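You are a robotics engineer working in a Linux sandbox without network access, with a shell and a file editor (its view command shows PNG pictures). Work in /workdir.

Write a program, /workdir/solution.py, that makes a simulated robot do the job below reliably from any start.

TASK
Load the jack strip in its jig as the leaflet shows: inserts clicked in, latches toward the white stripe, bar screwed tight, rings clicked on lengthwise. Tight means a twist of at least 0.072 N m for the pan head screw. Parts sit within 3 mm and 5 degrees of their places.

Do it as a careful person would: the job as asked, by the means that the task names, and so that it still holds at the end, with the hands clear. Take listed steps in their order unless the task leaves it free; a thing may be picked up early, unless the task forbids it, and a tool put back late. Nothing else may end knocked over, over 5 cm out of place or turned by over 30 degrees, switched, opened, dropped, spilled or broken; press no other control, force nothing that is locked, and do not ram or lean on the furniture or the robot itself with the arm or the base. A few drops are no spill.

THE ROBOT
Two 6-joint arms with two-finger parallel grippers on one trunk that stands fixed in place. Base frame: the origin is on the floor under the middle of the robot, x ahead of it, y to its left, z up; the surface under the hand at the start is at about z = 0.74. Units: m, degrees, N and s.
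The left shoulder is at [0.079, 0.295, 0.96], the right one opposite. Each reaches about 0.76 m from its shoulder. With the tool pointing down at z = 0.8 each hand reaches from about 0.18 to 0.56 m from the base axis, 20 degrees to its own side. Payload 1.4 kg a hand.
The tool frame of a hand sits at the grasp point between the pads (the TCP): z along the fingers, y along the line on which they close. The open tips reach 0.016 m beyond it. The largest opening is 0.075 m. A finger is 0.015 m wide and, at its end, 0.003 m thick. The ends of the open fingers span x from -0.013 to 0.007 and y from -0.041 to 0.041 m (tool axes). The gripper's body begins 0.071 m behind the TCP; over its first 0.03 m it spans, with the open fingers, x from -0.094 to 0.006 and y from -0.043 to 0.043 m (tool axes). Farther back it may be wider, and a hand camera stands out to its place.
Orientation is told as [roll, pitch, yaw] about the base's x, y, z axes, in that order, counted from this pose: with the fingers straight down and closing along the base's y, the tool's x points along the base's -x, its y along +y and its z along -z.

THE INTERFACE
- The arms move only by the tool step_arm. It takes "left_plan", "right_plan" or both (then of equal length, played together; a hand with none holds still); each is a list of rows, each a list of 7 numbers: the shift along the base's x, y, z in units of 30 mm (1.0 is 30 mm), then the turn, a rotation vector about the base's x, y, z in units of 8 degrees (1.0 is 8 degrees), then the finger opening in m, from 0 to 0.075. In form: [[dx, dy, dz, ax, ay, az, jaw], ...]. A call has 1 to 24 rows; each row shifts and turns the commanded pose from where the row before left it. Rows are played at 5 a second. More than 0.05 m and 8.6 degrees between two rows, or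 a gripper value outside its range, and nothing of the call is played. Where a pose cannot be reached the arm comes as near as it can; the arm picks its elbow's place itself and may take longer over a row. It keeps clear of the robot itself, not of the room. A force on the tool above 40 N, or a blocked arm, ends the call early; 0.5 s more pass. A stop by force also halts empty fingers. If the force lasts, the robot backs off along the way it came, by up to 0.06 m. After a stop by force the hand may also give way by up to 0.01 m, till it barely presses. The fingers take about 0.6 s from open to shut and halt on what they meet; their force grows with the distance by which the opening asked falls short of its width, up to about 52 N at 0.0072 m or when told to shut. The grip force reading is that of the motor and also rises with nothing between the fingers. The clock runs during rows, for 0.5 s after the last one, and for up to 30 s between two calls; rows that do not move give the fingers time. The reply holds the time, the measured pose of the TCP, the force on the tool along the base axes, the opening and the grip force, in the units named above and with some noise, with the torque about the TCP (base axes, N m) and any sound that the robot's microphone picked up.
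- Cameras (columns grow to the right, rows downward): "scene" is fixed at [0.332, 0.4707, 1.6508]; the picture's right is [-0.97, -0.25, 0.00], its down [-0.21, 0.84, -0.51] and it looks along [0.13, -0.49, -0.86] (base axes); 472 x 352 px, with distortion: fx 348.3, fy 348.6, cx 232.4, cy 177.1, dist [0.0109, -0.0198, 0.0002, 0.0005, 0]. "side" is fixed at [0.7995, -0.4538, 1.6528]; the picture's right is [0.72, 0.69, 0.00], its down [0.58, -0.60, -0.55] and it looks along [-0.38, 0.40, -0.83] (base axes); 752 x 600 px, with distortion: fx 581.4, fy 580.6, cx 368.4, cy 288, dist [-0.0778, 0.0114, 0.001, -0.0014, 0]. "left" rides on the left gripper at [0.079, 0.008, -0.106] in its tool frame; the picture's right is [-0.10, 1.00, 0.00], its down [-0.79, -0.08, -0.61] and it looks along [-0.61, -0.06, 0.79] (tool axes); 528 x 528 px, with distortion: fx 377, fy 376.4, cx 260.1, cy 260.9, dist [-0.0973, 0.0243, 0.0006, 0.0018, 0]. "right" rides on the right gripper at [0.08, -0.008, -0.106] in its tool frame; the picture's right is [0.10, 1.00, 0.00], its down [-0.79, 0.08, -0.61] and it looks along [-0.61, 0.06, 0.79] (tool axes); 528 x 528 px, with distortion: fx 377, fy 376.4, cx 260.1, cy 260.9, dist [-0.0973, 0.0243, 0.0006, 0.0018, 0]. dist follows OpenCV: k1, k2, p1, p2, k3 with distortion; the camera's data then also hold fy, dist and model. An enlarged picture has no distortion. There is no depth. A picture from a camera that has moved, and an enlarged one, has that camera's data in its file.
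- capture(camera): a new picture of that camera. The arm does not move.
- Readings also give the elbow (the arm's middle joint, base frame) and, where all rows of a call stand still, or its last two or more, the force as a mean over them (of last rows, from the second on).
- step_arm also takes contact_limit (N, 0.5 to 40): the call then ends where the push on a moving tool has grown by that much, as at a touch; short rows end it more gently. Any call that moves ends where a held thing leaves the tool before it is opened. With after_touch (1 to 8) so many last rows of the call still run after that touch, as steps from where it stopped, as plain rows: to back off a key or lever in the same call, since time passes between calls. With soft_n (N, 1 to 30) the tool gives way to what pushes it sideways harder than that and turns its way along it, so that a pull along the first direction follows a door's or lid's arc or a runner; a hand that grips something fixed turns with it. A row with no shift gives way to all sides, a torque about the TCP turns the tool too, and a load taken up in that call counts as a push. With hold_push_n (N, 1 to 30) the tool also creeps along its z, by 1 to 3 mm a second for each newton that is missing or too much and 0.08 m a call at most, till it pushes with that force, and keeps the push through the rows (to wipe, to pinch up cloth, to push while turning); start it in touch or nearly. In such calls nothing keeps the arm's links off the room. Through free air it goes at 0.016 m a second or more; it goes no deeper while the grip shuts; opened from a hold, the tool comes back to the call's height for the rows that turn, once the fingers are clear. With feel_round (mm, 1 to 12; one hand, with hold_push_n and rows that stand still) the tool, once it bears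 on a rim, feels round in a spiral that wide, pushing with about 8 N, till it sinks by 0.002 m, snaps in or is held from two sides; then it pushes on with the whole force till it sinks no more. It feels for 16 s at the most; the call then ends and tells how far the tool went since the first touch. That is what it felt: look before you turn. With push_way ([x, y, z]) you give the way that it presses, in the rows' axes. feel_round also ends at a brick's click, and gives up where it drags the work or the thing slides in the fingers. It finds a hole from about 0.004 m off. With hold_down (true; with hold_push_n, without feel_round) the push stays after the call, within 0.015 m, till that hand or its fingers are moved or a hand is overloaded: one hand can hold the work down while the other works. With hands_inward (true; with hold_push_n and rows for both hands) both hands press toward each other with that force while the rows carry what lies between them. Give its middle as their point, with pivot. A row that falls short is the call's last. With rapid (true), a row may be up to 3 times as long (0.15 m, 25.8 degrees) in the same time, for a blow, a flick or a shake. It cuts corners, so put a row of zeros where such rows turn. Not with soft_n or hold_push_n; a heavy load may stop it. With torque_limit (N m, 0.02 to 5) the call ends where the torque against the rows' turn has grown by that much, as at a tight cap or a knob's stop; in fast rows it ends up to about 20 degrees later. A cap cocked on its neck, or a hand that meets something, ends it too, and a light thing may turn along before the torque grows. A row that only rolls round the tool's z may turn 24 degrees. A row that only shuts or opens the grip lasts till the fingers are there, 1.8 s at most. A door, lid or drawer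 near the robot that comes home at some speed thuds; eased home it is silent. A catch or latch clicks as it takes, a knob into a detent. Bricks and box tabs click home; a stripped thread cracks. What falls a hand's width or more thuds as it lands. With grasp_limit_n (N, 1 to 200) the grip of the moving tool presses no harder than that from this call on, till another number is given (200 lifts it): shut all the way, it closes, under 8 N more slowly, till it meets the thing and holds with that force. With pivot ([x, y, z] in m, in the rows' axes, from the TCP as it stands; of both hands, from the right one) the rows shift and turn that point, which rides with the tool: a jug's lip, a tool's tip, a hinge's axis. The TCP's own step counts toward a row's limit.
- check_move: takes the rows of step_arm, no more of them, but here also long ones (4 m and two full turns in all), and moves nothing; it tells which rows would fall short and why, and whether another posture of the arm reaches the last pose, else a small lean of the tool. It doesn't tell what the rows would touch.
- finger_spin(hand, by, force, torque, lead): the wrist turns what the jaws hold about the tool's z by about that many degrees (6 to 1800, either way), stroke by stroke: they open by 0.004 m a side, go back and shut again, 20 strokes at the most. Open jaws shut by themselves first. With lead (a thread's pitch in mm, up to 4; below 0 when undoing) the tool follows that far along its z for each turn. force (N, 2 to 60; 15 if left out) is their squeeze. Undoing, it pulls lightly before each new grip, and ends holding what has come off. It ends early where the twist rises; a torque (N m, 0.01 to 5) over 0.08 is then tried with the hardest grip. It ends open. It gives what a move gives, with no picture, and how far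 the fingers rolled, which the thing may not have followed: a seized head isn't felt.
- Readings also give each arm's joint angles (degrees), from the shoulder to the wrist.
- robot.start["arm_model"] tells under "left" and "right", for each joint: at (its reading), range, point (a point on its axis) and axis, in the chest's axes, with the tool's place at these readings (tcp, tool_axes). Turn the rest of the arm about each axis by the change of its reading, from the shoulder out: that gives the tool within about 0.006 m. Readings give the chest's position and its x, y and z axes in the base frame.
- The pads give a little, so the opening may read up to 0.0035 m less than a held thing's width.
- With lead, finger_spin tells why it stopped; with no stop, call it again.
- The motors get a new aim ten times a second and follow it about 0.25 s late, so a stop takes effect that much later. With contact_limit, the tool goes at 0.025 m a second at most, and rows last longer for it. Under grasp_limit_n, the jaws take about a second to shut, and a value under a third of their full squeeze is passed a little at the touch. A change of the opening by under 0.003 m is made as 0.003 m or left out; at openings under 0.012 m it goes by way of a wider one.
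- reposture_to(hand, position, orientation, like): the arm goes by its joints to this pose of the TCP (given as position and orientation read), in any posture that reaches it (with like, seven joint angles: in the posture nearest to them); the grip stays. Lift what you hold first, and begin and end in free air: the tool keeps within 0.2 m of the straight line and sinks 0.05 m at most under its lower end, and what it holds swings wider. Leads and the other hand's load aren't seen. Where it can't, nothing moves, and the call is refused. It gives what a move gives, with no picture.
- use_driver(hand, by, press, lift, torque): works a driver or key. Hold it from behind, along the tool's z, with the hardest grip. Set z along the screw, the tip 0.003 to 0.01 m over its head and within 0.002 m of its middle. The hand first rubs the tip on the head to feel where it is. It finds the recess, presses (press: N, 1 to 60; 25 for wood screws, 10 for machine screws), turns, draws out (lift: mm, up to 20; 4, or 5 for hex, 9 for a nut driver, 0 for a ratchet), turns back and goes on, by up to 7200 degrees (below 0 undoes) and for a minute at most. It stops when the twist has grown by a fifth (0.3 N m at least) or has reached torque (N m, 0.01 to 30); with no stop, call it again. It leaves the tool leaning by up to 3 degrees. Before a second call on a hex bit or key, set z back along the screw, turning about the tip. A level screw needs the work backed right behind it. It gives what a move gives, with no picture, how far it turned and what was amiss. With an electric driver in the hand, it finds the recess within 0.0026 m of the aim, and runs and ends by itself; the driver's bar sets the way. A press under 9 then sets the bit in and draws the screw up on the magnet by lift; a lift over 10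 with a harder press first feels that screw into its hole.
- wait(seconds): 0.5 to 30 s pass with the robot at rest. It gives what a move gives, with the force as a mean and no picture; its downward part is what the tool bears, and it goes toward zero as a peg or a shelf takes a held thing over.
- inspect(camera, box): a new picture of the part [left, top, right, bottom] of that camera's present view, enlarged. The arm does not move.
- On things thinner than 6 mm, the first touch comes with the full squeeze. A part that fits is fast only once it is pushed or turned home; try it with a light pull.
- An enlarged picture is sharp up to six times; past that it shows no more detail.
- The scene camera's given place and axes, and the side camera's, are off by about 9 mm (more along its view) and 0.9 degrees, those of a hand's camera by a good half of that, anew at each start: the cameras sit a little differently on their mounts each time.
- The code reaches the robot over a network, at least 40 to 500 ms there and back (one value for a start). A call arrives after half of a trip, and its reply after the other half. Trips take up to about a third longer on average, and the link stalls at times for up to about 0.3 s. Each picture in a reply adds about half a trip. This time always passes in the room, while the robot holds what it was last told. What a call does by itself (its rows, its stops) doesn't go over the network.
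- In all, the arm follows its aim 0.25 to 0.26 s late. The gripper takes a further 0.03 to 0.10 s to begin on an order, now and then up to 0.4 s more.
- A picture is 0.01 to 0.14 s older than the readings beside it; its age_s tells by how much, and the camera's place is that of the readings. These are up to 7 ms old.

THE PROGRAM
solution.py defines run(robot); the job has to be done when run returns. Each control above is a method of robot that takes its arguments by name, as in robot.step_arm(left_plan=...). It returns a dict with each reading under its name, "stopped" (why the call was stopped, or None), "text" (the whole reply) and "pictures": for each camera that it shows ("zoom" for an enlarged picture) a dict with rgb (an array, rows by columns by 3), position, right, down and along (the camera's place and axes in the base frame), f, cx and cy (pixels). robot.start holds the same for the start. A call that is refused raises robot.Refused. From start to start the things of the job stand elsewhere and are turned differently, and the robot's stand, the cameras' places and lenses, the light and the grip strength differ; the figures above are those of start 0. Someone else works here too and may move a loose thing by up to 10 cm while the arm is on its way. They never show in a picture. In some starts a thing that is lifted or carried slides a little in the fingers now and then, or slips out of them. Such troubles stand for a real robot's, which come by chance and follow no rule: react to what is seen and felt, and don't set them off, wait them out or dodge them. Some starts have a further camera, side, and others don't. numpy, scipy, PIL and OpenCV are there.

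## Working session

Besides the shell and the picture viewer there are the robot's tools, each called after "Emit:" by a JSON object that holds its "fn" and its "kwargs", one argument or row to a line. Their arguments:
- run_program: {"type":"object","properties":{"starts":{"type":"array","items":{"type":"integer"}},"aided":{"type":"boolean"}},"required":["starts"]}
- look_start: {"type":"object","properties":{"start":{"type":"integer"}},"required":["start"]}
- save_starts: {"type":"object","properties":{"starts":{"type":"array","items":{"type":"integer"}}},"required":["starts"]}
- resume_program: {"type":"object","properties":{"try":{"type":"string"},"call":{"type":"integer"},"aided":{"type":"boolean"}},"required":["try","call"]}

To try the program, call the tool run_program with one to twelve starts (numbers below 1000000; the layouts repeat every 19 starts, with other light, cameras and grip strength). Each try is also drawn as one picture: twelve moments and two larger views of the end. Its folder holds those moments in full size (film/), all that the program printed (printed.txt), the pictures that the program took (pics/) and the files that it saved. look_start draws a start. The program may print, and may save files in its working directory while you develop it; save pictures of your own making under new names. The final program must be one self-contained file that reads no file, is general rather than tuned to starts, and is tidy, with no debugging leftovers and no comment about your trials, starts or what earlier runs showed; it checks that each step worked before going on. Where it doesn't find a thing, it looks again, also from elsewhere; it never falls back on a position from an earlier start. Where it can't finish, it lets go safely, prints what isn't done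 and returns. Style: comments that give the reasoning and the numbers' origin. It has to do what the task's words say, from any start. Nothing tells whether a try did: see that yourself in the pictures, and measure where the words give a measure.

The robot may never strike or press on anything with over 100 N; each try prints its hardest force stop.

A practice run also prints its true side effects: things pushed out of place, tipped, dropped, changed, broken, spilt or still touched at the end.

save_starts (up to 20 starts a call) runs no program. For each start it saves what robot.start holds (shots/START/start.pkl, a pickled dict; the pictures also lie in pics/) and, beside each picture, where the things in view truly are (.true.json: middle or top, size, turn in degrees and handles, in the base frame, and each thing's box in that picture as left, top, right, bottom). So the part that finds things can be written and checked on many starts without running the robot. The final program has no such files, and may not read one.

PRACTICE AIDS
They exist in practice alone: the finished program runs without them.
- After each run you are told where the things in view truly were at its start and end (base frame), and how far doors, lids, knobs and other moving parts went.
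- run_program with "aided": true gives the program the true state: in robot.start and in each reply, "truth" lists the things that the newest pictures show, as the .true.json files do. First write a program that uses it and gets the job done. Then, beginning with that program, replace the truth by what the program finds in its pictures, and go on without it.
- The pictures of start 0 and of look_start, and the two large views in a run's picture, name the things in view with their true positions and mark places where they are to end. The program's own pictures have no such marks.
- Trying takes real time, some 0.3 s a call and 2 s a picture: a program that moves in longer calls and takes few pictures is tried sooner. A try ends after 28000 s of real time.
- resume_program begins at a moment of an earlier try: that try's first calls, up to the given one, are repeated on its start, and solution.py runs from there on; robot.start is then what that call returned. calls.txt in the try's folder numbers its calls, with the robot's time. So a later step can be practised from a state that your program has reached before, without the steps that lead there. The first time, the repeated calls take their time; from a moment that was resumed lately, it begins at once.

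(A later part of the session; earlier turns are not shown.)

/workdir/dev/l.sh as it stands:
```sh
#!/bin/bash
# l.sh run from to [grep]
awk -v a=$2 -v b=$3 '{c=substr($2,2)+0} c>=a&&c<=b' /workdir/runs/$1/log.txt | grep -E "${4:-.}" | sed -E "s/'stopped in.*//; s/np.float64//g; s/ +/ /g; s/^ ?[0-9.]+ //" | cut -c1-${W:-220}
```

```bash
cd /workdir/dev && W=150 ./l.sh 020_start37 157 193 'mv|TRUE|over|RELEASED'; echo; W=150 ./l.sh 020_start39 110 140 'mv|TRUE|over|RELEASED'; W=150 ./l.sh 020_start37 129 157 'take|leaving';  W=150 ./l.sh 020_start39 80 110 'take|leaving'
```

```text
c157 TRUE white coax coupler [0.504, -0.047, 0.786] -90.00 0
c157 mv l 1 [ -6. -47.3 28.2] lag [-0.3 -0.1 -1.1 0. 0.2 -0.3] F [ 4.9 -4.3 -0.4] T [-0.03, 0.06, -0.05] jaw 15.30 59.80 
c158 TRUE white coax coupler [0.505, -0.047, 0.785] -90.00 1
c158 mv l 4 [ -5.4 -46.9 26.3] lag [ 0.4 0.3 3.8 0.2 -0.1 -0.2] F [ 6.2 -5.4 7.3] T [0.09, 0.08, -0.03] jaw 15.30 60.30 
c159 over [-0.39 1.73 8.08 0.47 -0.15 0.31]
c160 TRUE white coax coupler [0.506, -0.049, 0.782] -90.00 0
c160 mv l 13 [ -5.1 -49. 24.3] lag [ 0.5 0.3 1. 0.2 -0.1 -0.1] F [-2.5 2.8 1.5] T [0.05, 0.07, -0.01] jaw 15.30 60.10 
c161 TRUE white coax coupler [0.505, -0.049, 0.782] -90.00 0
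c161 over [-0.05 0.3 4.97 0.44 -0.12 0.22]
c162 TRUE white coax coupler [0.506, -0.049, 0.78] -90.00 0
c162 TRUE green fiber coupler [0.505, 0.01, 0.777] -89.00 0
c162 mv l 2 [ -5. -49.2 22.6] lag [ 0.6 -0.5 1. 0.3 0. 0.1] F [ 3.7 -2.7 1.2] T [0.01, 0.07, -0.02] jaw 15.30 60.00 
c163 over [ 0.05 0.04 2.47 0.54 -0.01 0.22]
c164 TRUE white coax coupler [0.506, -0.049, 0.779] -90.00 0
c164 mv l 4 [ -5.3 -48.7 19. ] lag [0.5 0.2 3.3 0.3 0. 0.2] F [-6.8 5.8 4.8] T [-0.04, -0.01, 0.04] jaw 15.30 59.90 
c165 mv l 1 [ -4.8 -48.5 20.2] lag [ 0.9 0.4 -0.5 0.3 0. 0.2] F [-9. 7.9 0.8] T [-0.01, -0.02, 0.03] jaw 15.30 60.20 
c166 mv l 3 [ -5. -48. 19.8] lag [ 0.7 0.9 -0.9 0.3 0. -0.1] F [-2.5 2.1 -0.9] T [0.05, -0.01, 0.06] jaw 22.40 0.20 
c167 mv l 1 [ -3.9 -48.5 22.4] lag [ 1.8 0.6 -1.7 0.1 -0.2 -0.1] F [-4.1 4.5 -1. ] T [-0.02, -0.03, 0.05] jaw 22.40 0.00 
c168 mv l 3 [ -5.2 -49. 43. ] lag [ 0.9 0.2 -2.9 0.1 -0.3 -0.4] F [-1.1 0.7 -2.5] T [-0.01, -0.04, -0.03] jaw 22.40 0.10 
c169 mv l 0 [ -5.7 -48.2 41.6] lag [-0.6 0.8 -1.4 0.2 0.2 0.1] F [ 6.9 -5.1 -0.4] T [0.04, 0.03, -0.01] jaw 22.40 0.00 reset 
c170 mv l 6 [ -0. -50.6 55.2] lag [ 1.2 -1.2 1.2 -0.2 -0.3 0.3] F [-7.6 5.4 -1.7] T [-0.07, -0.05, 0.03] jaw 22.40 0.00 
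c171 mv l 4 [ -0.5 -49.9 54.9] lag [ 0.7 -0.5 0.9 0.1 0.1 0.2] F [ 0.6 -0.3 0.8] T [-0.03, 0.02, 0.01] jaw 0.00 41.30 
c173 mv l 3 [ -2.4 -49.2 47.7] lag [-0.8 0.2 -2.1 0.3 0.2 0.1] F [ 9.8 -8.3 -1.3] T [0.02, 0.08, 0.04] jaw 0.00 41.20 
c174 mv l 1 [ -2.4 -49.2 47.3] lag [-1.7 0.2 -3.4 0.4 0.2 0. ] F [ 2.4 -3.2 -1.9] T [0.02, 0.03, 0.01] jaw 0.00 41.80 
c175 mv l 1 [ 1.3 -50.4 53.8] lag [ 1.3 -1.1 1.8 -0.1 -0.4 0.2] F [-4.3 3.2 1. ] T [0.04, 0.0, 0.0] jaw 0.00 41.40 
c176 mv l 1 [ -1.4 -48.6 47.8] lag [-0.5 -0. -1. 0.2 0. 0.2] F [ 4.6 -5. -0.3] T [0.05, 0.02, -0.02] jaw 0.00 41.50 
c177 mv l 1 [ -2.3 -48.1 47.6] lag [-1.7 0.7 -2.1 0.3 0.1 0.1] F [ 8.1 -5.8 -0.7] T [0.05, 0.02, 0.01] jaw 0.00 41.70 
c178 mv l 1 [ 0.3 -49.4 51.4] lag [ 0.1 -0.2 0.7 0.1 -0.3 0.2] F [-5.4 4.3 -0.1] T [0.01, -0.03, 0.01] jaw 0.00 41.50 
c179 mv l 4 [ -0.2 -48.7 45.9] lag [-0.4 0.5 1.2 0.1 -0.1 0.2] F [ 1.5 -1.4 1.3] T [0.07, 0.01, 0.04] jaw 0.00 41.40 
c180 TRUE white coax coupler [0.506, -0.049, 0.779] -90.00 3
c180 mv l 4 [ 1.5 -49.2 43.7] lag [ 1.4 -0.1 4. 0.1 -0.4 0.1] F [-6.5 4.4 4.8] T [0.04, -0.06, 0.06] jaw 0.00 41.70 
c181 TRUE white coax coupler [0.506, -0.049, 0.779] -90.00 5
c181 mv l 4 [ 1.6 -49.3 42.5] lag [ 1.5 -0.2 7.7 -0.1 -0.8 0.2] F [ 3.8 -4.1 9.5] T [0.02, 0.03, 0.02] jaw 0.00 41.90 
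c182 TRUE white coax coupler [0.507, -0.049, 0.779] -90.00 5
c182 mv l 4 [ 1.4 -49.8 40.9] lag [ 1.4 -0.7 11.1 0. -0.8 0.1] F [-8. 6. 13.3] T [-0.06, -0.06, 0.05] jaw 0.00 42.00 
c183 mv l 4 [ 1.6 -49.2 40.1] lag [ 1.7 -0.2 15.3 0.1 -1. 0. ] F [-0.5 -1.3 18.3] T [0.11, 0.05, 0.05] jaw 0.00 41.40 
c184 mv l 4 [ 1.5 -48.9 38.7] lag [ 1.7 0.2 18.9 0.2 -1.1 -0. ] F [-3.1 0. 24.2] T [0.11, 0.01, 0.07] jaw 0.00 41.50 
c185 TRUE white coax coupler [0.507, -0.049, 0.779] -90.00 6
c185 mv l 4 [ 1.4 -48.8 37.5] lag [ 1.5 0.3 22.6 0.4 -1.3 -0.1] F [-7.4 4. 27.5] T [0.09, -0.07, 0.09] jaw 0.00 41.40 
c186 mv l 4 [ -0.3 -47.3 32.5] lag [-0.2 1.7 22.7 0.8 -0.9 -0.2] F [-7.1 2.4 28.7] T [0.1, -0.02, 0.1] jaw 0.00 41.70 
c187 mv l 4 [ -1. -46.6 29.6] lag [-0.8 2.4 24.8 1. -0.7 -0.4] F [-5.1 2.3 34. ] T [0.12, -0.03, 0.14] jaw 0.00 41.50 
c188 TRUE white coax coupler [0.504, -0.048, 0.779] -90.00 3
c188 mv l 4 [ 3.8 -48.5 35. ] lag [ 4.2 0.5 35. 0.8 -2.2 -0.6] F [0. 0.1 4. ] T [0.02, 0.03, -0.05] jaw 0.00 0.00 stopped in row 4 (left hand): the fo
c189 TRUE white coax coupler [0.504, -0.048, 0.779] -90.00 4
c189 mv l 4 [ 1.5 -48.9 40.2] lag [ 1.3 0.3 -4.5 -0. -0.2 0. ] F [-6.7 5.6 -0.1] T [0.02, -0.11, 0.0] jaw 0.00 0.20 ['stops so far: 1, the hardest at 
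c190 TRUE white coax coupler [0.504, -0.049, 0.779] -90.00 0
c190 mv l 2 [ -2.6 -47. 45.3] lag [-1.7 2.2 -5.8 0.6 0.5 -0.1] F [ 6.9 -4.3 0.9] T [0.06, -0.02, -0.01] jaw 0.00 0.10 ['stops so far: 1, the hardest a
c191 mv l 5 [ -3. -48.4 68.5] lag [-3.1 1.8 -4.8 0.5 1.2 -0.3] F [-5.2 5.5 -0.4] T [0.03, -0.07, 0.0] jaw 0.00 0.10 ['stops so far: 1, the hardest at 
c192 mv l 0 [ -2.9 -48.3 68.8] lag [ 0.2 0.1 0.3 0. -0.1 -0. ] F [-0.8 1.3 0.1] T [0.02, -0.01, 0.02] jaw 0.00 0.10 reset ['stops so far: 1, the harde
c193 RELEASED white [ 0.34 -0.19 0.92 0.02 0.06 -0.49]

c110 TRUE green fiber coupler [0.505, 0.01, 0.782] -90.00 2
c110 mv r 4 [-4.8 9.4 33.8] lag [ 0.9 -0.3 1.6 -0.1 -0. -0.5] F [4. 3.1 0.8] T [-0.02, 0.04, -0.03] jaw 15.40 51.30 
c111 TRUE green fiber coupler [0.504, 0.009, 0.782] -90.00 2
c111 over [-0.1 -0.14 5.2 -0.02 -0.13 -0.12]
c112 TRUE green fiber coupler [0.504, 0.009, 0.781] -90.00 2
c112 mv r 2 [-6. 10.1 31.9] lag [-0. 0. 1.4 -0.1 -0.1 -0.5] F [2.8 2.3 1.3] T [-0.05, 0.01, -0.09] jaw 15.40 51.40 
c113 over [-0.14 -0.2 3.75 -0. -0.2 0.01]
c114 TRUE green fiber coupler [0.504, 0.01, 0.778] -90.00 2
c114 mv r 4 [-5.5 9.6 28.6] lag [ 0.1 0.2 3.2 -0.1 -0.1 -0.4] F [0.9 1. 3.8] T [-0.07, 0.09, -0.03] jaw 15.40 50.90 
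c115 mv r 1 [-5.3 9.3 30. ] lag [ 0.3 -0.1 -0.4 -0.1 -0.1 -0.4] F [-3.7 -2.1 -1.5] T [0.04, -0.03, -0.03] jaw 15.40 51.30 
c116 TRUE green fiber coupler [0.505, 0.009, 0.778] -91.00 0
c116 mv r 3 [-5.1 9.6 30.5] lag [ 0.5 0.2 0.1 -0.1 -0.1 -0.2] F [-0.1 0.3 -1. ] T [0.0, -0.04, 0.0] jaw 22.30 0.00 
c117 mv r 1 [-5. 8.9 31.8] lag [ 0.7 -0.4 -1.1 -0.2 -0.2 -0.1] F [-1.1 -1. -0.8] T [0.02, -0.04, -0.06] jaw 22.30 0.00 
c118 mv r 3 [-4.7 9.2 53.4] lag [ 1.2 -0.2 -1.7 -0.1 -0.1 0. ] F [-0.1 -0.2 -3. ] T [0.03, -0.02, 0.01] jaw 22.30 0.10 
c119 mv r 0 [-5.6 8.5 52.1] lag [-0.9 -0.7 -1.3 -0.2 0.2 -0.1] F [3.7 3.9 0. ] T [-0.02, 0.06, 0.0] jaw 22.30 0.00 reset 
c120 mv r 2 [ 0.1 10.5 55.1] lag [ 1.2 0.6 1.6 0.3 -0.4 -0.2] F [-4.7 -4.5 -0.1] T [0.06, -0.03, -0.01] jaw 22.30 0.00 
c121 mv r 4 [ 0.1 10.7 54.8] lag [ 1.3 0.8 1.3 0.3 -0.3 -0.2] F [-6.2 -4.4 0.1] T [0.03, -0.04, -0.03] jaw 0.00 35.70 
c123 mv r 2 [-2.2 10.1 50.5] lag [ 0.1 -0.1 1.3 0.2 -0.1 0. ] F [-6.5 -4.6 -0.1] T [-0.01, -0.03, -0.08] jaw 0.00 35.60 
c124 mv r 1 [-2.1 10.2 50.3] lag [-0.3 0.2 2.1 0.3 -0.2 0.1] F [0.3 0.2 1.2] T [-0.04, 0.04, 0.02] jaw 0.00 35.70 
c125 mv r 1 [-2.6 9.3 48.7] lag [-1.3 -0.5 1.4 0.2 -0.1 0.1] F [-2.4 -0.7 1.2] T [-0.06, -0.02, -0.04] jaw 0.00 35.20 
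c126 mv r 1 [-1.2 10.2 48.7] lag [-0.7 0.1 1.4 0.4 -0.3 0.2] F [-7.9 -6.4 0.2] T [0.01, 0.0, -0.04] jaw 0.00 35.00 
c127 mv r 4 [-1.3 10.1 43.5] lag [-0.8 0. 2.1 0. 0. 0.1] F [0. 0.4 1.2] T [-0.07, 0.02, -0.02] jaw 0.00 35.10 
c128 TRUE green fiber coupler [0.506, 0.01, 0.778] -91.00 3
c128 mv r 4 [-0.1 10.8 41.7] lag [ 0.4 0.7 5.4 0.2 -0.3 0.1] F [2. 1.6 7.5] T [-0.02, 0.14, 0.01] jaw 0.00 35.50 
c129 TRUE green fiber coupler [0.506, 0.01, 0.778] -90.00 5
c129 mv r 4 [ 0.8 10.3 40. ] lag [ 1.3 0.2 8.7 0.1 -0.7 0.2] F [ 1.2 3. 13.5] T [-0.05, 0.26, 0.0] jaw 0.00 35.60 
c130 mv r 4 [ 0.9 10.1 38.5] lag [ 1.4 0. 12.2 -0.1 -0.8 0.2] F [-2.5 -0.8 18.2] T [-0.06, 0.26, -0.02] jaw 0.00 35.40 
c131 mv r 4 [ 0.5 9.8 37.2] lag [ 1. -0.3 16. -0.2 -1. 0.2] F [-4.3 -0.3 24.5] T [-0.07, 0.25, 0.01] jaw 0.00 35.60 
c132 mv r 4 [ 0.4 9.6 35.6] lag [ 0.9 -0.4 19.4 -0.5 -0.9 0.4] F [-6.7 -1.8 28.5] T [-0.1, 0.34, 0.02] jaw 0.00 35.30 
c133 mv r 4 [-0.6 8.9 31.1] lag [-0.1 -1.1 19.8 -0.6 -0.6 0.5] F [-9.8 -3.7 29.1] T [-0.08, 0.23, -0.02] jaw 0.00 35.90 
c134 mv r 4 [-1.5 8.1 28.9] lag [-1. -1.9 22.6 -1.2 -0.5 0.7] F [-12.6 -5.5 33.2] T [-0.01, 0.18, -0.07] jaw 0.00 35.20 
c135 mv r 4 [ 3.9 12.9 39.1] lag [ 4.3 2.9 38.2 -0.2 -2.3 0.7] F [-4.1 -0.6 13.1] T [-0.1, 0.16, 0.01] jaw 0.30 1.40 stopped in row 4 (right hand): th
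c136 TRUE green fiber coupler [0.506, 0.01, 0.778] -90.00 4
c136 mv r 2 [ 3.8 12.7 40.2] lag [ 4.2 2.6 -1. 0.7 -1. 0.3] F [ 2. 2.6 10.5] T [-0.04, 0.09, 0.05] jaw 0.10 1.20 ['stops so far: 1, the hardest at 42 
c137 TRUE green fiber coupler [0.505, 0.009, 0.778] -90.00 2
c137 mv r 2 [ 0.6 11. 42.1] lag [ 5. 2.8 -4.5 0.8 -0.7 -0.4] F [4.5 3.8 4.4] T [-0.02, 0.04, 0.04] jaw 0.10 0.40 ['stops so far: 1, the hardest at 42 
c138 mv r 4 [-11. 2. 57.6] lag [ -5.7 -5.5 -14.1 -1.2 1.8 -0.3] F [ 2. 2.6 -2.6] T [0.03, 0.0, -0.01] jaw 0.00 0.00 ['stops so far: 1, the hardest at 
c139 mv r 0 [-10.8 1.7 56.8] lag [ 0.2 -0.3 -0.8 -0.1 0. -0. ] F [ 0.6 0.9 -0.4] T [0.01, -0.03, 0.03] jaw 0.00 0.10 reset ['stops so far: 1, the hard
c140 RELEASED green [ 0.1 0.05 0.92 -0.09 1.54 -0.44]
c129 take white 2.34 left 16.40 [ 1. -25. 7.]
c138 leaving [(1.6940535781988664), (9.597026789099433)]
c80 take green 2.16 right 16.40 [ -0. -25. -6.]
c91 leaving [(1.8733012135033469), (10.269983940085005)]
```

```bash
cd /workdir/dev; W=150 ./l.sh 020_start40 205 215 'take|leaving'; W=150 ./l.sh 020_start40 226 257 'mv|TRUE|over|fit side|HOP'
```

```text
c205 take ring 6.35 right 12.00 [ -0. -35. -0.]
c227 fit side p121 ring [ -2.2 47.5 46.9 -0.8 0.5 -89.5] 0.66 [ 0.01 -0.54 0.7 -0.16 0.73 0.01]
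c228 TRUE orange cable ring [0.505, 0.048, 0.834] 90.00 1
c228 mv r 1 [-1.4 41.4 87.5] lag [-1.4 -0.9 -2.7 -0.2 0.3 0.1] F [-3.7 -1.8 -1. ] T [0.05, -0.01, 0.0] jaw 11.10 49.70 
c230 fit side p125 ring [ -0.6 49.2 49.1 -0.3 0.2 -89.7] 0.66 [ 0.02 0.89 0.58 -0.04 0.5 0.01]
c231 TRUE orange cable ring [0.506, 0.049, 0.83] 90.00 1
c231 mv r 4 [-1.4 44.6 83.2] lag [-1.1 0.5 0.9 0. 0.1 0.2] F [3.8 1.6 1. ] T [-0.02, 0.05, -0.03] jaw 11.10 50.20 
c233 fit side p129 ring [ 0. 50.1 44.8 -0.4 0.4 -89.6] 0.67 [ 0.01 0.46 0.01 -0.12 0.32 0.01]
c233 over [0. 1.45 5.54 0.02 0.5 0.44]
c233 HOP
c234 TRUE orange cable ring [0.503, 0.048, 0.832] 90.00 0
c234 mv r 8 [-3. 41.5 84.4] lag [-2.9 -0.7 2.2 0.1 0.4 0.3] F [6.3 3.8 5.5] T [-0.12, -0.03, -0.02] jaw 11.10 49.80 
c236 fit side p133 ring [ -2.8 48.8 46.8 -0.3 0.6 -89.8] 0.64 [ 0.02 0.7 0.22 -0.01 -0.12 0.02]
c236 over [-2.78 0.24 7.46 0.15 0.57 0.25]
c236 HOP
c237 TRUE orange cable ring [0.507, 0.05, 0.831] 89.00 1
c237 mv r 11 [ 0.8 43.2 84.8] lag [-1.3 0.3 2.1 0. 0.2 0.2] F [0.9 1.3 1.4] T [-0.03, 0.03, 0.0] jaw 11.10 50.10 
c239 TRUE orange cable ring [0.507, 0.049, 0.831] 89.00 1
c239 fit side p137 ring [ 1. 50.1 46.3 -0.4 0.4 -90. ] 0.68 [ 0.02 0.39 0.12 -0.07 0.13 0.02]
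c239 over [1.03 1.52 7.02 0. 0.49 0.03]
c239 HOP
c240 TRUE orange cable ring [0.504, 0.048, 0.832] 89.00 0
c240 mv r 11 [-2.4 41.9 84.8] lag [-2.6 -0.4 2.2 0.2 0.6 0.3] F [8.4 4.1 5.2] T [-0.13, 0.06, 0.0] jaw 11.10 50.30 
c242 fit side p141 ring [ -1.5 48.5 46.7 -0.5 0.8 -89.9] 0.67 [ 0.02 0.58 0.22 -0.02 -0.06 0.02]
c242 over [-1.51 -0.11 7.42 0.16 0.81 0.07]
c242 HOP
c243 mv r 10 [ 0.3 42.7 85.1] lag [-1.4 0.2 2.1 0.2 0.2 0.2] F [9.5 4.7 4.1] T [-0.11, 0.04, -0.01] jaw 11.10 50.10 
c245 fit side p145 ring [ 1. 49.2 46.2 -0.3 0.6 -90. ] 0.67 [0.02 0.52 0.16 0.04 0.09 0.01]
c245 over [ 1.03 0.59 6.9 0.22 0.58 -0. ]
c245 HOP
c246 TRUE orange cable ring [0.505, 0.047, 0.832] 89.00 0
c246 mv r 10 [-2.5 42.1 84.1] lag [-3. 0. 1.9 0.1 0.5 0.3] F [5.7 3.6 5.2] T [-0.12, -0.02, 0.03] jaw 11.10 50.10 
c248 fit side p149 ring [ -1. 47.3 46.7 -0.6 0.8 -90.1] 0.66 [0.02 0.51 0.1 0.07 0.07 0.01]
c248 over [-0.98 -1.34 7.36 0.15 0.88 -0.05]
c248 HOP
c249 TRUE orange cable ring [0.507, 0.048, 0.832] 89.00 0
c249 mv r 11 [ 0.2 42.7 85.7] lag [-2. 0.3 2.8 0.1 0.4 0.2] F [8.2 4.7 4.9] T [-0.06, 0.12, 0.02] jaw 11.10 50.20 
c250 TRUE orange cable ring [0.507, 0.048, 0.832] 89.00 1
c251 fit side p153 ring [ 1.5 48.2 46.7 -0.4 0.6 -90.1] 0.67 [0.02 0.55 0.13 0.03 0.02 0.01]
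c251 over [ 1.54 -0.42 7.42 0.13 0.68 -0.12]
c251 HOP
c252 TRUE orange cable ring [0.506, 0.047, 0.832] 89.00 0
c252 mv r 10 [-1.1 42. 84.4] lag [-2.3 -0.3 2.2 -0.1 0.5 0.1] F [-3.9 -2.8 0.7] T [-0.04, 0.03, 0.03] jaw 11.10 50.30 
c254 fit side p157 ring [ 0.2 47.4 46.7 -0.6 0.6 -90.2] 0.67 [ 0.02 0.54 0.15 -0.03 -0.08 0.01]
c254 over [ 0.17 -1.24 7.42 -0.04 0.78 -0.17]
c255 TRUE orange cable ring [0.507, 0.048, 0.834] 89.00 1
c255 mv r 4 [ 0.6 42.4 88.5] lag [-1.1 0.8 -1.3 0.2 0.1 0.1] F [-4.4 -3.5 -1.6] T [0.09, -0.04, 0.05] jaw 11.10 50.00 
c256 TRUE cable support bar [0.505, 0.001, 0.81] -90.00 0
c256 TRUE orange cable ring [0.505, 0.051, 0.825] 89.00 1
c256 mv r 11 [-2.7 45.1 77.5] lag [ -4.5 3.5 -12.2 0.6 0.1 0. ] F [7.1 3. 6.4] T [-0.23, 0.07, 0.05] jaw 11.10 50.10 {'hold_push_n': 28, 'push_way': [
c257 mv r 1 [-2.6 45.1 77.7] lag [ 0.1 0. 0.2 -0. 0. 0. ] F [6.5 0.7 5.2] T [-0.16, 0.17, 0.08] jaw 11.10 50.00 
```

```bash
cd /workdir/dev && W=150 ./l.sh 020_start42 329 360 'take|leaving'; W=150 ./l.sh 020_start42 372 403 'mv|TRUE|over|fit side|HOP'
```

```text
c329 take ring 1.35 right 12.00 [ -0. -20. -1.]
c339 leaving [(1.5950568382426848)]
c372 fit side p242 ring [ -1.7 -48. 49.5 -0.4 0.2 -90. ] 0.73 [ 0.02 -0.25 0.22 -0.12 0.38 0.03]
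c373 TRUE orange cable ring [0.505, -0.047, 0.837] 90.00 0
c373 mv r 1 [ 0.1 -50.3 91.8] lag [-0.4 -0.2 -1.6 -0.2 0.2 -0.2] F [-4.4 -1.5 -1.1] T [0.0, 0.0, -0.01] jaw 11.20 51.00 
c375 TRUE orange cable ring [0.504, -0.048, 0.836] 90.00 0
c375 fit side p246 ring [ 0.2 -48.9 50.2 0.3 -0. -89.9] 0.77 [ 0.02 -2.34 -1.51 -0.1 0.23 0.01]
c376 TRUE orange cable ring [0.505, -0.049, 0.83] 90.00 0
c376 mv r 6 [ 0. -54. 83.5] lag [-0.7 -2.1 0.4 -0.3 0.4 -0.3] F [3.2 2.3 0.5] T [-0.05, 0.04, -0.02] jaw 11.20 50.80 
c378 fit side p250 ring [ -0.2 -49.5 44.7 -0. 0. -89.9] 0.73 [ 0.02 -0.68 0.03 -0.02 0.02 0.02]
c378 over [-0.17 -0.92 5.43 -0.02 0.03 0.1 ]
c378 HOP
c379 TRUE orange cable ring [0.507, -0.048, 0.831] 90.00 1
c379 mv r 9 [ 1.4 -50.2 86.2] lag [ 0.3 -0.4 1.4 -0.1 -0.1 -0. ] F [8.8 3.8 5.5] T [-0.02, 0.07, 0.0] jaw 11.20 50.80 
c381 fit side p254 ring [ 2.4 -48.6 46.1 0.2 -0.1 -89.9] 0.74 [ 0.02 -0.94 -0.15 -0.07 0.21 0.02]
c381 over [ 2.35 -0.03 6.85 0.1 -0.2 0.1 ]
c381 HOP
c382 TRUE orange cable ring [0.505, -0.049, 0.83] 90.00 1
c382 mv r 13 [ -0.2 -52.4 85.1] lag [-0.2 -0.9 0.3 -0.3 -0.1 0.2] F [11. 5.1 0.3] T [0.0, 0.07, 0.05] jaw 11.20 50.80 
c383 TRUE orange cable ring [0.505, -0.049, 0.829] 90.00 1
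c384 TRUE orange cable ring [0.504, -0.049, 0.829] 90.00 1
c384 fit side p258 ring [ -0.2 -49.8 44.2 0.1 -0.3 -89.9] 0.74 [ 0.02 -0.8 -0.03 -0.04 -0.07 0.03]
c384 over [-0.2 -1.22 4.85 -0.11 -0.23 0.15]
c384 HOP
c385 TRUE orange cable ring [0.506, -0.048, 0.831] 90.00 1
c385 mv r 9 [ 1.2 -52.2 85.5] lag [ 0.9 -1.3 1.2 -0.2 -0.1 0.3] F [-0.9 -0.9 1.8] T [-0.02, 0.0, 0.05] jaw 11.20 51.20 
c387 fit side p262 ring [ 1.5 -48.9 45.8 0.3 -0.3 -89.8] 0.74 [ 0.02 -0.97 -0.21 0.03 -0.08 0.02]
c387 over [ 1.46 -0.3 6.47 -0.03 -0.39 0.17]
c387 HOP
c388 TRUE orange cable ring [0.504, -0.048, 0.831] 90.00 1
c388 mv r 11 [ -0.2 -52.2 86.4] lag [ 0.9 -1.5 1.5 -0.1 0. 0.1] F [6.8 3.5 4.2] T [0.01, -0.03, 0.05] jaw 11.20 50.90 
c390 fit side p266 ring [ -0.3 -48.6 45.9 0.2 -0.1 -90.1] 0.72 [ 0.01 -0.91 -0.14 -0.03 0.01 0.02]
c390 over [-0.33 -0.02 6.64 0.1 -0.21 -0.12]
c391 mv r 2 [ -0.7 -52.3 85.3] lag [ 0.3 -1.9 2. -0.1 -0.1 0.1] F [6.9 1.8 5.2] T [0.01, 0.02, 0.02] jaw 11.20 50.50 
c393 fit side p270 ring [ -0.4 -49.2 45.3 0.4 -0.2 -90.1] 0.73 [ 0.01 -0.89 -0.19 0.04 -0.03 0.02]
c393 over [-0.37 -0.59 6.04 0.09 -0.39 -0.13]
c394 mv r 2 [ -0.6 -52.4 85. ] lag [-0.1 -2.1 3. -0.2 0. -0.1] F [-7.7 -4.6 1.4] T [0.04, -0.04, 0.07] jaw 11.20 51.00 
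c396 fit side p274 ring [ -0.3 -49.2 45.3 0.2 -0.2 -90.1] 0.74 [ 0.01 -0.89 -0.16 0.03 -0. 0.02]
c396 over [-0.34 -0.62 5.99 0.04 -0.24 -0.12]
c397 mv r 2 [ -0.7 -52.6 84.9] lag [-0.5 -2.8 4.3 -0.2 0. -0.2] F [4.6 0.5 8.3] T [0.08, -0.03, 0.08] jaw 11.20 51.20 
c399 TRUE orange cable ring [0.504, -0.049, 0.831] 90.00 1
c399 fit side p278 ring [ -0.3 -49.3 45.2 0.2 -0.2 -90.1] 0.73 [ 0.01 -0.95 -0.23 -0.04 -0.03 0.02]
c399 over [-0.27 -0.71 5.88 -0.01 -0.24 -0.12]
c400 TRUE orange cable ring [0.506, -0.047, 0.833] 90.00 1
c400 mv r 4 [ 1.7 -51.2 88. ] lag [ 1.6 -1.4 0.1 -0.3 -0.3 -0.3] F [-7.7 -5.3 0.3] T [0.0, -0.09, 0.0] jaw 11.20 51.10 
c401 TRUE orange cable ring [0.506, -0.046, 0.832] 90.00 1
c401 mv r 11 [ 1.4 -49.8 85.4] lag [ 1.3 -0.1 -2.5 -0.9 -0.1 -0.3] F [-8.3 -4.8 8.5] T [0.0, 0.03, 0.05] jaw 11.20 51.60 {'hold_push_n': 28, 'push_way
c403 fit side p282 ring [ 2. -47.5 45.9 -0.1 -0.6 -90.3] 0.74 [ 0.01 -1.2 -0.36 0.07 0.1 0.02]
```

```bash
cd /workdir && grep -n "RING_HOLE\|RING_PEG" src/* | head -20; sed -n '/def make_bar/,/^def make_screw/p' src/30_parts.py | head -70; grep -h "TRUE orange\|TRUE cable supp" runs/019_start{36,38,40,43,46}/log.txt | awk '{print $4,$5,$6,$7,$8,$9,$10,$11}' | grep -E "0\.825|0\.809" | sort | uniq -c | sort -rn | head -20
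```

```text
src/30_parts.py:20:RING_HOLE = 48.6        # from the bar's middle to each ring
src/30_parts.py:24:RING_PEG = 7.0
src/30_parts.py:121:        pieces += pierced((-8.05, 8.05), (0, s * 99.7), (0, s * RING_HOLE), square, "steel", 4, 0.5)
src/30_parts.py:122:        pieces.append(Piece(lathe(square[:2], 4, (0, s * RING_HOLE), 0.5), "hole"))   # its walls look dark
src/30_parts.py:128:    boxes = [((-15, 15), (-6, 6), (0, 4.1)), ((-3.1, 3.1), (-3.1, 3.1), (-RING_PEG, 2))]
src/30_parts.py:131:    return Shape([Piece(block(*box, 0.93) + RING_PEG * Z, "orange") for box in boxes])
src/90_job.py:24:    peg = (POCKET_FLOOR + BAR_HEIGHT - RING_PEG) * MM
src/90_job.py:25:    return steps + [Step(f"the {end} ring", "ring", shift(0, s * RING_HOLE * MM, peg) @ spin(Z, 90), RING_PEG)
def make_bar():
    """Origin: middle of the underside; y along the bar."""
    square = [(1.414 * half, z) for half, z in ((3.27, 0), (3.27, BAR_HEIGHT - 1), (4.27, BAR_HEIGHT))]
    round_hole = [(3.0, 0), (3.0, BAR_TAB - 0.7), (3.7, BAR_TAB)]
    pieces = []
    for s in (-1, 1):
        pieces += pierced((-8.05, 8.05), (s * 99.7, s * 119.4), (0, s * POST), round_hole, "steel", 12)
        pieces += pierced((-8.05, 8.05), (0, s * 99.7), (0, s * RING_HOLE), square, "steel", 4, 0.5)
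        pieces.append(Piece(lathe(square[:2], 4, (0, s * RING_HOLE), 0.5), "hole"))   # its walls look dark
    return Shape(pieces)


def make_ring():
    """Origin: tip of the peg; x along the ring."""
    boxes = [((-15, 15), (-6, 6), (0, 4.1)), ((-3.1, 3.1), (-3.1, 3.1), (-RING_PEG, 2))]
    for s in (-1, 1):
        boxes += [((s * 15, s * 11.05), (-6, 6), (4.1, 22.25)), ((s * 15, s * 1.55), (-6, 6), (22.25, 26.2))]
    return Shape([Piece(block(*box, 0.93) + RING_PEG * Z, "orange") for box in boxes])


def make_screw():
      5 cable support bar [0.505, -0.001, 0.809] -90.00 0
      4 cable support bar [0.505, 0.0, 0.809] -90.00 0
      3 orange cable ring [0.505, 0.05, 0.825] 90.00 0
      3 orange cable ring [0.505, -0.05, 0.825] 90.00 1
      3 cable support bar [0.504, -0.001, 0.809] -90.00 0
      2 orange cable ring [0.506, 0.05, 0.825] 90.00 1
      2 orange cable ring [0.505, -0.051, 0.825] 90.00 0
      2 orange cable ring [0.505, -0.05, 0.825] 90.00 0
      2 cable support bar [0.504, 0.0, 0.809] -90.00 0
      1 orange cable ring [0.507, 0.05, 0.825] 91.00 2
      1 orange cable ring [0.507, 0.05, 0.825] 90.00 2
      1 orange cable ring [0.507, 0.049, 0.825] 91.00 1
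      1 orange cable ring [0.507, -0.051, 0.825] 90.00 1
      1 orange cable ring [0.507, -0.05, 0.825] 91.00 2
      1 orange cable ring [0.507, -0.05, 0.825] 90.00 2
      1 orange cable ring [0.506, 0.05, 0.825] 91.00 0
      1 orange cable ring [0.506, 0.05, 0.825] 89.00 2
      1 orange cable ring [0.506, 0.05, 0.825] 89.00 1
      1 orange cable ring [0.506, 0.049, 0.825] 91.00 1
      1 orange cable ring [0.506, 0.049, 0.825] 91.00 0
```

```bash
cd /workdir/dev; cat dm.py; cat w.py; W=120 ./l.sh 020_start35 167 240 'fit'
```

```text
from w import *
# dm.py run cols scale start:pic[:tag] ...
ims=[];k=float(sys.argv[3]);RR={}
for a in sys.argv[4:]:
    s,n,tag=(a+':').split(':')[:3];n=int(n);R=RR.get(s) or RR.setdefault(s,Run(sys.argv[1]+'_start'+s));F=[f for f in R.fits if f['pic']==n and f['tag']!='latch' and (not tag or f['tag']==tag)]
    ims.append(overlay(R.pic(n,not F or F[0]['kind']!='fingers'),[(SHAPES[f['kind']],f['frame']) for f in F[-1:]],k,[(SHAPES[a],b) for f in F[-1:] for a,b in f['others']],spacing=4,text='%s p%d '%(s,n)+' '.join('%s %.2f'%(f['tag'],f['score']) for f in F)))
grid(ims,int(sys.argv[2]))
import os;os.environ["OMP_NUM_THREADS"]="1";os.environ["OPENBLAS_NUM_THREADS"]="1"
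import sys,glob
for f in sorted(glob.glob('/workdir/src/*.py')): exec(compile(open(f).read(),f,'exec'))
def start(s): return pickle.load(open(f'/workdir/shots/{s}/start.pkl','rb'))
def grid(ims,cols=2,out='/workdir/pics/m.png'):
    ims=list(ims)
    while len(ims)%cols: ims.append(np.zeros_like(ims[0]))
    cv2.imwrite(out,np.vstack([np.hstack(ims[i:i+cols]) for i in range(0,len(ims),cols)]))
def overlay(pic,things,k=1,others=(),spacing=3,text='',gamma=.8):
    im=cv2.resize((255*(pic.rgb[:,:,::-1]/255)**gamma).astype(np.uint8),None,fx=k,fy=k,interpolation=cv2.INTER_CUBIC if k>1 else cv2.INTER_AREA)
    for i,(s,T) in enumerate(things):
        o=Outline(pic,s,T,[t for j,t in enumerate(things) if j!=i]+list(others),spacing=spacing/k)
        for p,b in zip(o.pixels,o.border):
            q=np.round((p+.5)*k-.5).astype(int); im[q[1],q[0]]=(255,0,255) if b else (255,255,0)
    im=np.ascontiguousarray(im[::-1,::-1]);cv2.putText(im,text,(3,14),0,.5,(0,255,255),1);return im
class Run:
    def __init__(s,name):
        s.dir=glob.glob(f'/workdir/runs/{name}')[0];s.D=pickle.load(open(s.dir+'/dev.pkl','rb'));s.fits=s.D['fits']
        s.files=sorted(glob.glob(s.dir+'/pics/*_zoom.png'),key=lambda f:int(os.path.basename(f).split('_')[0]))
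        s.zooms=[i+1 for i,c in enumerate(s.D['calls']) if c[0]=='inspect']
    def rgb(s,call): return cv2.imread(s.files[s.zooms.index(call)])[:,:,::-1].copy()
    def pic(s,n,blind=True):
        p=s.D['pics'][n];q=Picture(dict(p['data'],rgb=s.rgb(p['call'])),p['camera'],[(make_hand(p['opening']),p['tool'])] if blind else []);q.number=n;q.tool=p['tool'];q.opening=p['opening'];return q
    def draw(s,f,k=.7): return overlay(s.pic(f['pic'],f['kind']!='fingers'),[(SHAPES[f['kind']],f['frame'])],k,[(SHAPES[a],b) for a,b in f['others']],text='%s p%d %s %.2f'%(f['tag'],f['pic'],f['kind'],f['score']))
c170 fit bar p80 bar [ 54.8 195.2 -28.8 -0.3 0.3 91.7] 0.56 [ 3.15 3.03 5.4 0.05 -0.01 0.47]
c173 fit spot p81 bar [ 56.9 193.5 -29.5 -0.6 -0.2 91.5] 0.67 [ 2.06 -1.71 -0.71 0.1 -0.51 -0.17]
c178 fit held p82 bar [ 54.3 193.9 -9.1 0.4 0.4 91.5] 0.60 [ 1.26 0.03 -0.17 -0.11 0.33 0.08] [ 4.59 0.03 18.82]
c181 fit tie p83 strip [-0.2 -0.9 1.4 -0.2 0. -0.2] 0.62 [-0.16 -0.77 1.37]
c181 fit held p84 bar [-2.1 2.7 48.3 -0.1 0. 0.4] 0.59 [-0.62 0.04 0.06 -0.11 -0.76 0.1 ] [ 3.97 0.07 18.88]
c183 fit tie p85 strip [-2.8 -0.3 -3.2 -0.2 0. 0.2] 0.54 [-2.81 -0.14 -3.2 ]
c183 fit side p86 bar [-2.1 3.8 47.4 1. 1. 0.5] 0.51 [-0.01 1.1 -0.89 1.18 0.92 0.04]
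c185 fit tie p87 strip [-0.1 -1.5 -0.2 -0.1 0. -0. ] 0.63 [-0.07 -1.46 -0.24]
c185 fit held p88 bar [-1.8 1.7 44.5 0.2 0.3 0.3] 0.59 [-0.46 -0.16 1.6 -0.16 -0.49 0.13] [ 3.51 -0.09 20.49]
c186 fit tie p89 strip [-0. -0.1 -0.1 -0. 0. -0. ] 0.61 [-0. -0.08 -0.06]
c186 fit side p90 bar [-1.8 1.8 45.6 0.6 1.6 0.4] 0.54 [0.01 0.11 1.04 0.45 1.32 0.06]
c188 fit tie p91 strip [0.3 0.3 1. 0. 0. 0. ] 0.65 [0.33 0.24 0.96]
c188 fit held p92 bar [-1.9 0.6 48.7 -0.9 0.2 -0. ] 0.62 [ 0.24 -0.13 -1.09 -0.39 -1.08 0.23] [ 3.75 -0.22 19.4 ]
c189 fit tie p93 strip [ 0.1 -0. -0. 0. 0. -0. ] 0.61 [ 0.06 -0.03 -0.02]
c189 fit side p94 bar [-1.9 -0.2 48.9 0. 1.2 0. ] 0.51 [ 0.01 -0.78 0.13 0.97 1.01 0.03]
c191 fit tie p95 strip [-0. -0.7 -0.2 -0. 0. 0. ] 0.62 [-0. -0.69 -0.15]
c191 fit held p96 bar [-0.8 -0.8 47.7 -0.9 0.4 -0. ] 0.63 [-0.46 -0.17 0.99 -0.08 -0.66 0.05] [ 3.29 -0.39 20.39]
c192 fit tie p97 strip [ 0. -0.1 -0. 0. 0. -0. ] 0.61 [ 0.03 -0.09 -0.02]
c192 fit side p98 bar [-0.8 -0.7 48.7 -0.3 1.2 0. ] 0.51 [0.02 0.16 1.09 0.64 0.84 0.03]
c194 fit tie p99 strip [ 0. 0.2 0.4 0.1 0. -0. ] 0.64 [0.03 0.16 0.4 ]
c194 fit held p100 bar [ 0.3 -1.2 44.7 -0.9 0.3 -0.1] 0.63 [ 0.09 -0.15 0.24 -0.4 -0.48 0.27] [ 3.38 -0.54 20.63]
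c195 fit tie p101 strip [ 0.1 0. -0.1 0. 0. -0. ] 0.62 [ 0.13 0.03 -0.11]
c195 fit side p102 bar [ 0.3 -1.2 45.2 -0.4 0.7 -0. ] 0.51 [0.02 0.06 0.57 0.42 0.4 0.03]
c197 fit tie p103 strip [ 0. -0.3 1.4 -0. 0. 0. ] 0.64 [ 0.04 -0.28 1.38]
c197 fit held p104 bar [-0.9 0.3 41.4 -0.5 0.4 0. ] 0.61 [ 0.08 0.04 -0.02 -0.28 -0.33 0.11] [ 3.47 -0.49 20.61]
c198 fit tie p105 strip [-0. -0.1 0.2 -0. 0. -0. ] 0.61 [-0.03 -0.15 0.16]
c198 fit side p106 bar [-0.9 0.1 42.7 -0.1 0.9 0.1] 0.51 [ 0.02 -0.17 1.22 0.39 0.49 0.05]
c200 fit tie p107 strip [ 0.4 -0.3 1.2 -0. 0. 0. ] 0.63 [ 0.36 -0.33 1.21]
c200 fit held p108 bar [-0.8 0.4 41.2 -0.5 -0.4 -0.2] 0.61 [ 0.15 -0.02 -0.17 -0.3 -0.32 0.18] [ 3.61 -0.51 20.44]
c201 fit tie p109 strip [-0.1 -0.1 -0. -0. 0. -0. ] 0.61 [-0.07 -0.09 -0. ]
c201 fit side p110 bar [-0.8 -0.9 43.6 -0.2 -0. -0.2] 0.48 [ 0. -1.21 2.38 0.25 0.36 0.02]
c203 fit tie p111 strip [-0.1 -1.2 2.1 0. 0. -0. ] 0.64 [-0.13 -1.22 2.06]
c203 fit held p112 bar [-0.1 -0.3 42. -0.5 -0.5 -0.3] 0.63 [-0.02 -0.06 0.02 -0.37 -0.25 0.22] [ 3.59 -0.57 20.46]
c204 fit tie p113 strip [ 0.1 -0. -0. 0. 0. 0. ] 0.62 [ 0.11 -0.01 -0.04]
c204 fit side p114 bar [-0.1 -0.8 43.4 -0.2 -0.3 -0.2] 0.50 [ 0.01 -0.59 1.41 0.28 0.28 0.04]
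c206 fit tie p115 strip [-0.6 -0.3 0.9 0. 0. -0. ] 0.67 [-0.64 -0.33 0.85]
c206 fit held p116 bar [ 2.5 -1.5 45.2 -0.8 -1. -0.2] 0.43 [-0.54 0.01 0.58 -0.43 -0.68 0.19] [ 3.05 -0.56 21.05]
c207 fit tie p117 strip [ 0.1 0.1 -0.1 0. 0. 0. ] 0.64 [ 0.09 0.07 -0.15]
c207 fit side p118 bar [ 2.5 -1.1 46.4 -0.1 -0.7 -0.2] 0.50 [0.03 0.36 1.21 0.65 0.31 0.02]
c209 fit tie p119 strip [0.5 0.6 1.2 0. 0. 0. ] 0.64 [0.46 0.6 1.23]
c209 fit held p120 bar [ 0. 0.6 41.8 -0.1 -0.6 -0.2] 0.63 [ 0.51 0.03 -0.54 -0.31 -0.25 0.16] [ 3.56 -0.53 20.51]
c210 fit tie p121 strip [ 0.2 -0.3 0.2 -0. 0. -0. ] 0.62 [ 0.16 -0.27 0.21]
c210 fit side p122 bar [ 0.1 0.3 42.8 0.2 -0.3 -0.2] 0.51 [ 0.01 -0.31 1.04 0.35 0.32 0.04]
c212 fit tie p123 strip [ 0.1 -0. 0.8 0. 0. -0. ] 0.65 [ 0.06 -0.02 0.76]
c213 fit tie p125 strip [-0.1 -0.3 0.3 -0.1 0. -0.1] 0.63 [-0.08 -0.22 0.34]
c213 fit side p126 bar [-0.1 -1.2 36.8 0.3 -0.2 -0.1] 0.54 [-0. -1.35 0.83 0.08 0.1 0.01]
c215 fit tie p127 strip [ 0.3 -0.6 0.7 0. 0. 0.1] 0.65 [ 0.32 -0.62 0.72]
c216 fit tie p129 strip [ 0. -0.2 0.1 -0. 0. -0. ] 0.63 [ 0.01 -0.13 0.08]
c216 fit side p130 bar [-0.1 -1.9 36.3 0.2 -0.7 -0.1] 0.52 [-0.02 -1.73 1.04 0.04 -0.36 0.03]
c222 fit tie p131 strip [ 0. -0.1 -0.1 0. 0. -0. ] 0.63 [ 0. -0.07 -0.09]
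c222 fit side p132 bar [-0. -1.5 35.8 0.3 0.2 0. ] 0.53 [-0.02 -1.52 0.53 0.25 0.21 0. ]
c227 fit holder p133 ring holder [ 95.8 -268.9 -19.4 0.9 -0.1 -179.8] 0.64 [ 3.28 4.05 1.63 -0.03 -0.75 -0.15]
c228 fit spot p134 ring [ 96. -243.5 -25.3 0.2 0.1 -180. ] 0.62 [ 0.41 0.14 -0.15 0.08 0.4 0.1 ]
c233 fit held p135 ring [ 97. -242.9 -3.9 -0.4 -0.5 179.8] 0.78 [-1.74 0.39 0.45 -0.01 -0.24 0.45] [15.5 0.39 35.95]
c236 fit tie p136 strip [0.2 2.7 0.8 0.3 0. 0.6] 0.62 [-0.23 2.38 1.01]
c236 fit held p137 ring [ 1.4 42.7 56.8 -1.5 -1.3 -89.8] 0.77 [ 0.9 0.09 -1.29 -0.71 1.26 -0.72] [16.4 0.49 34.66]
c238 fit tie p138 strip [-4. -0.7 -3. 0.3 0. -0.1] 0.51 [-3.95 -1.06 -2.75]
c238 fit side p139 ring [ 1.5 44.2 56.7 -1.6 -0.9 -89.8] 0.71 [ 0.02 1.5 -0.16 0.21 0.36 0.01]
c240 fit tie p140 strip [ 0.6 1.8 0.6 0.2 0. -0. ] 0.62 [0.6 1.61 0.76]
c240 fit held p141 ring [ -0.7 44.9 51.6 -0.6 -0.9 -89.6] 0.77 [ 0.25 -0.05 -0.4 0.29 0.3 -0.16] [16.66 0.44 34.26]
```

```bash
cd /workdir/dev && python3 dm.py 020 2 1.3 35:132:side 35:139:side 35:110:side 35:131:tie
```

```text
(no output)
```

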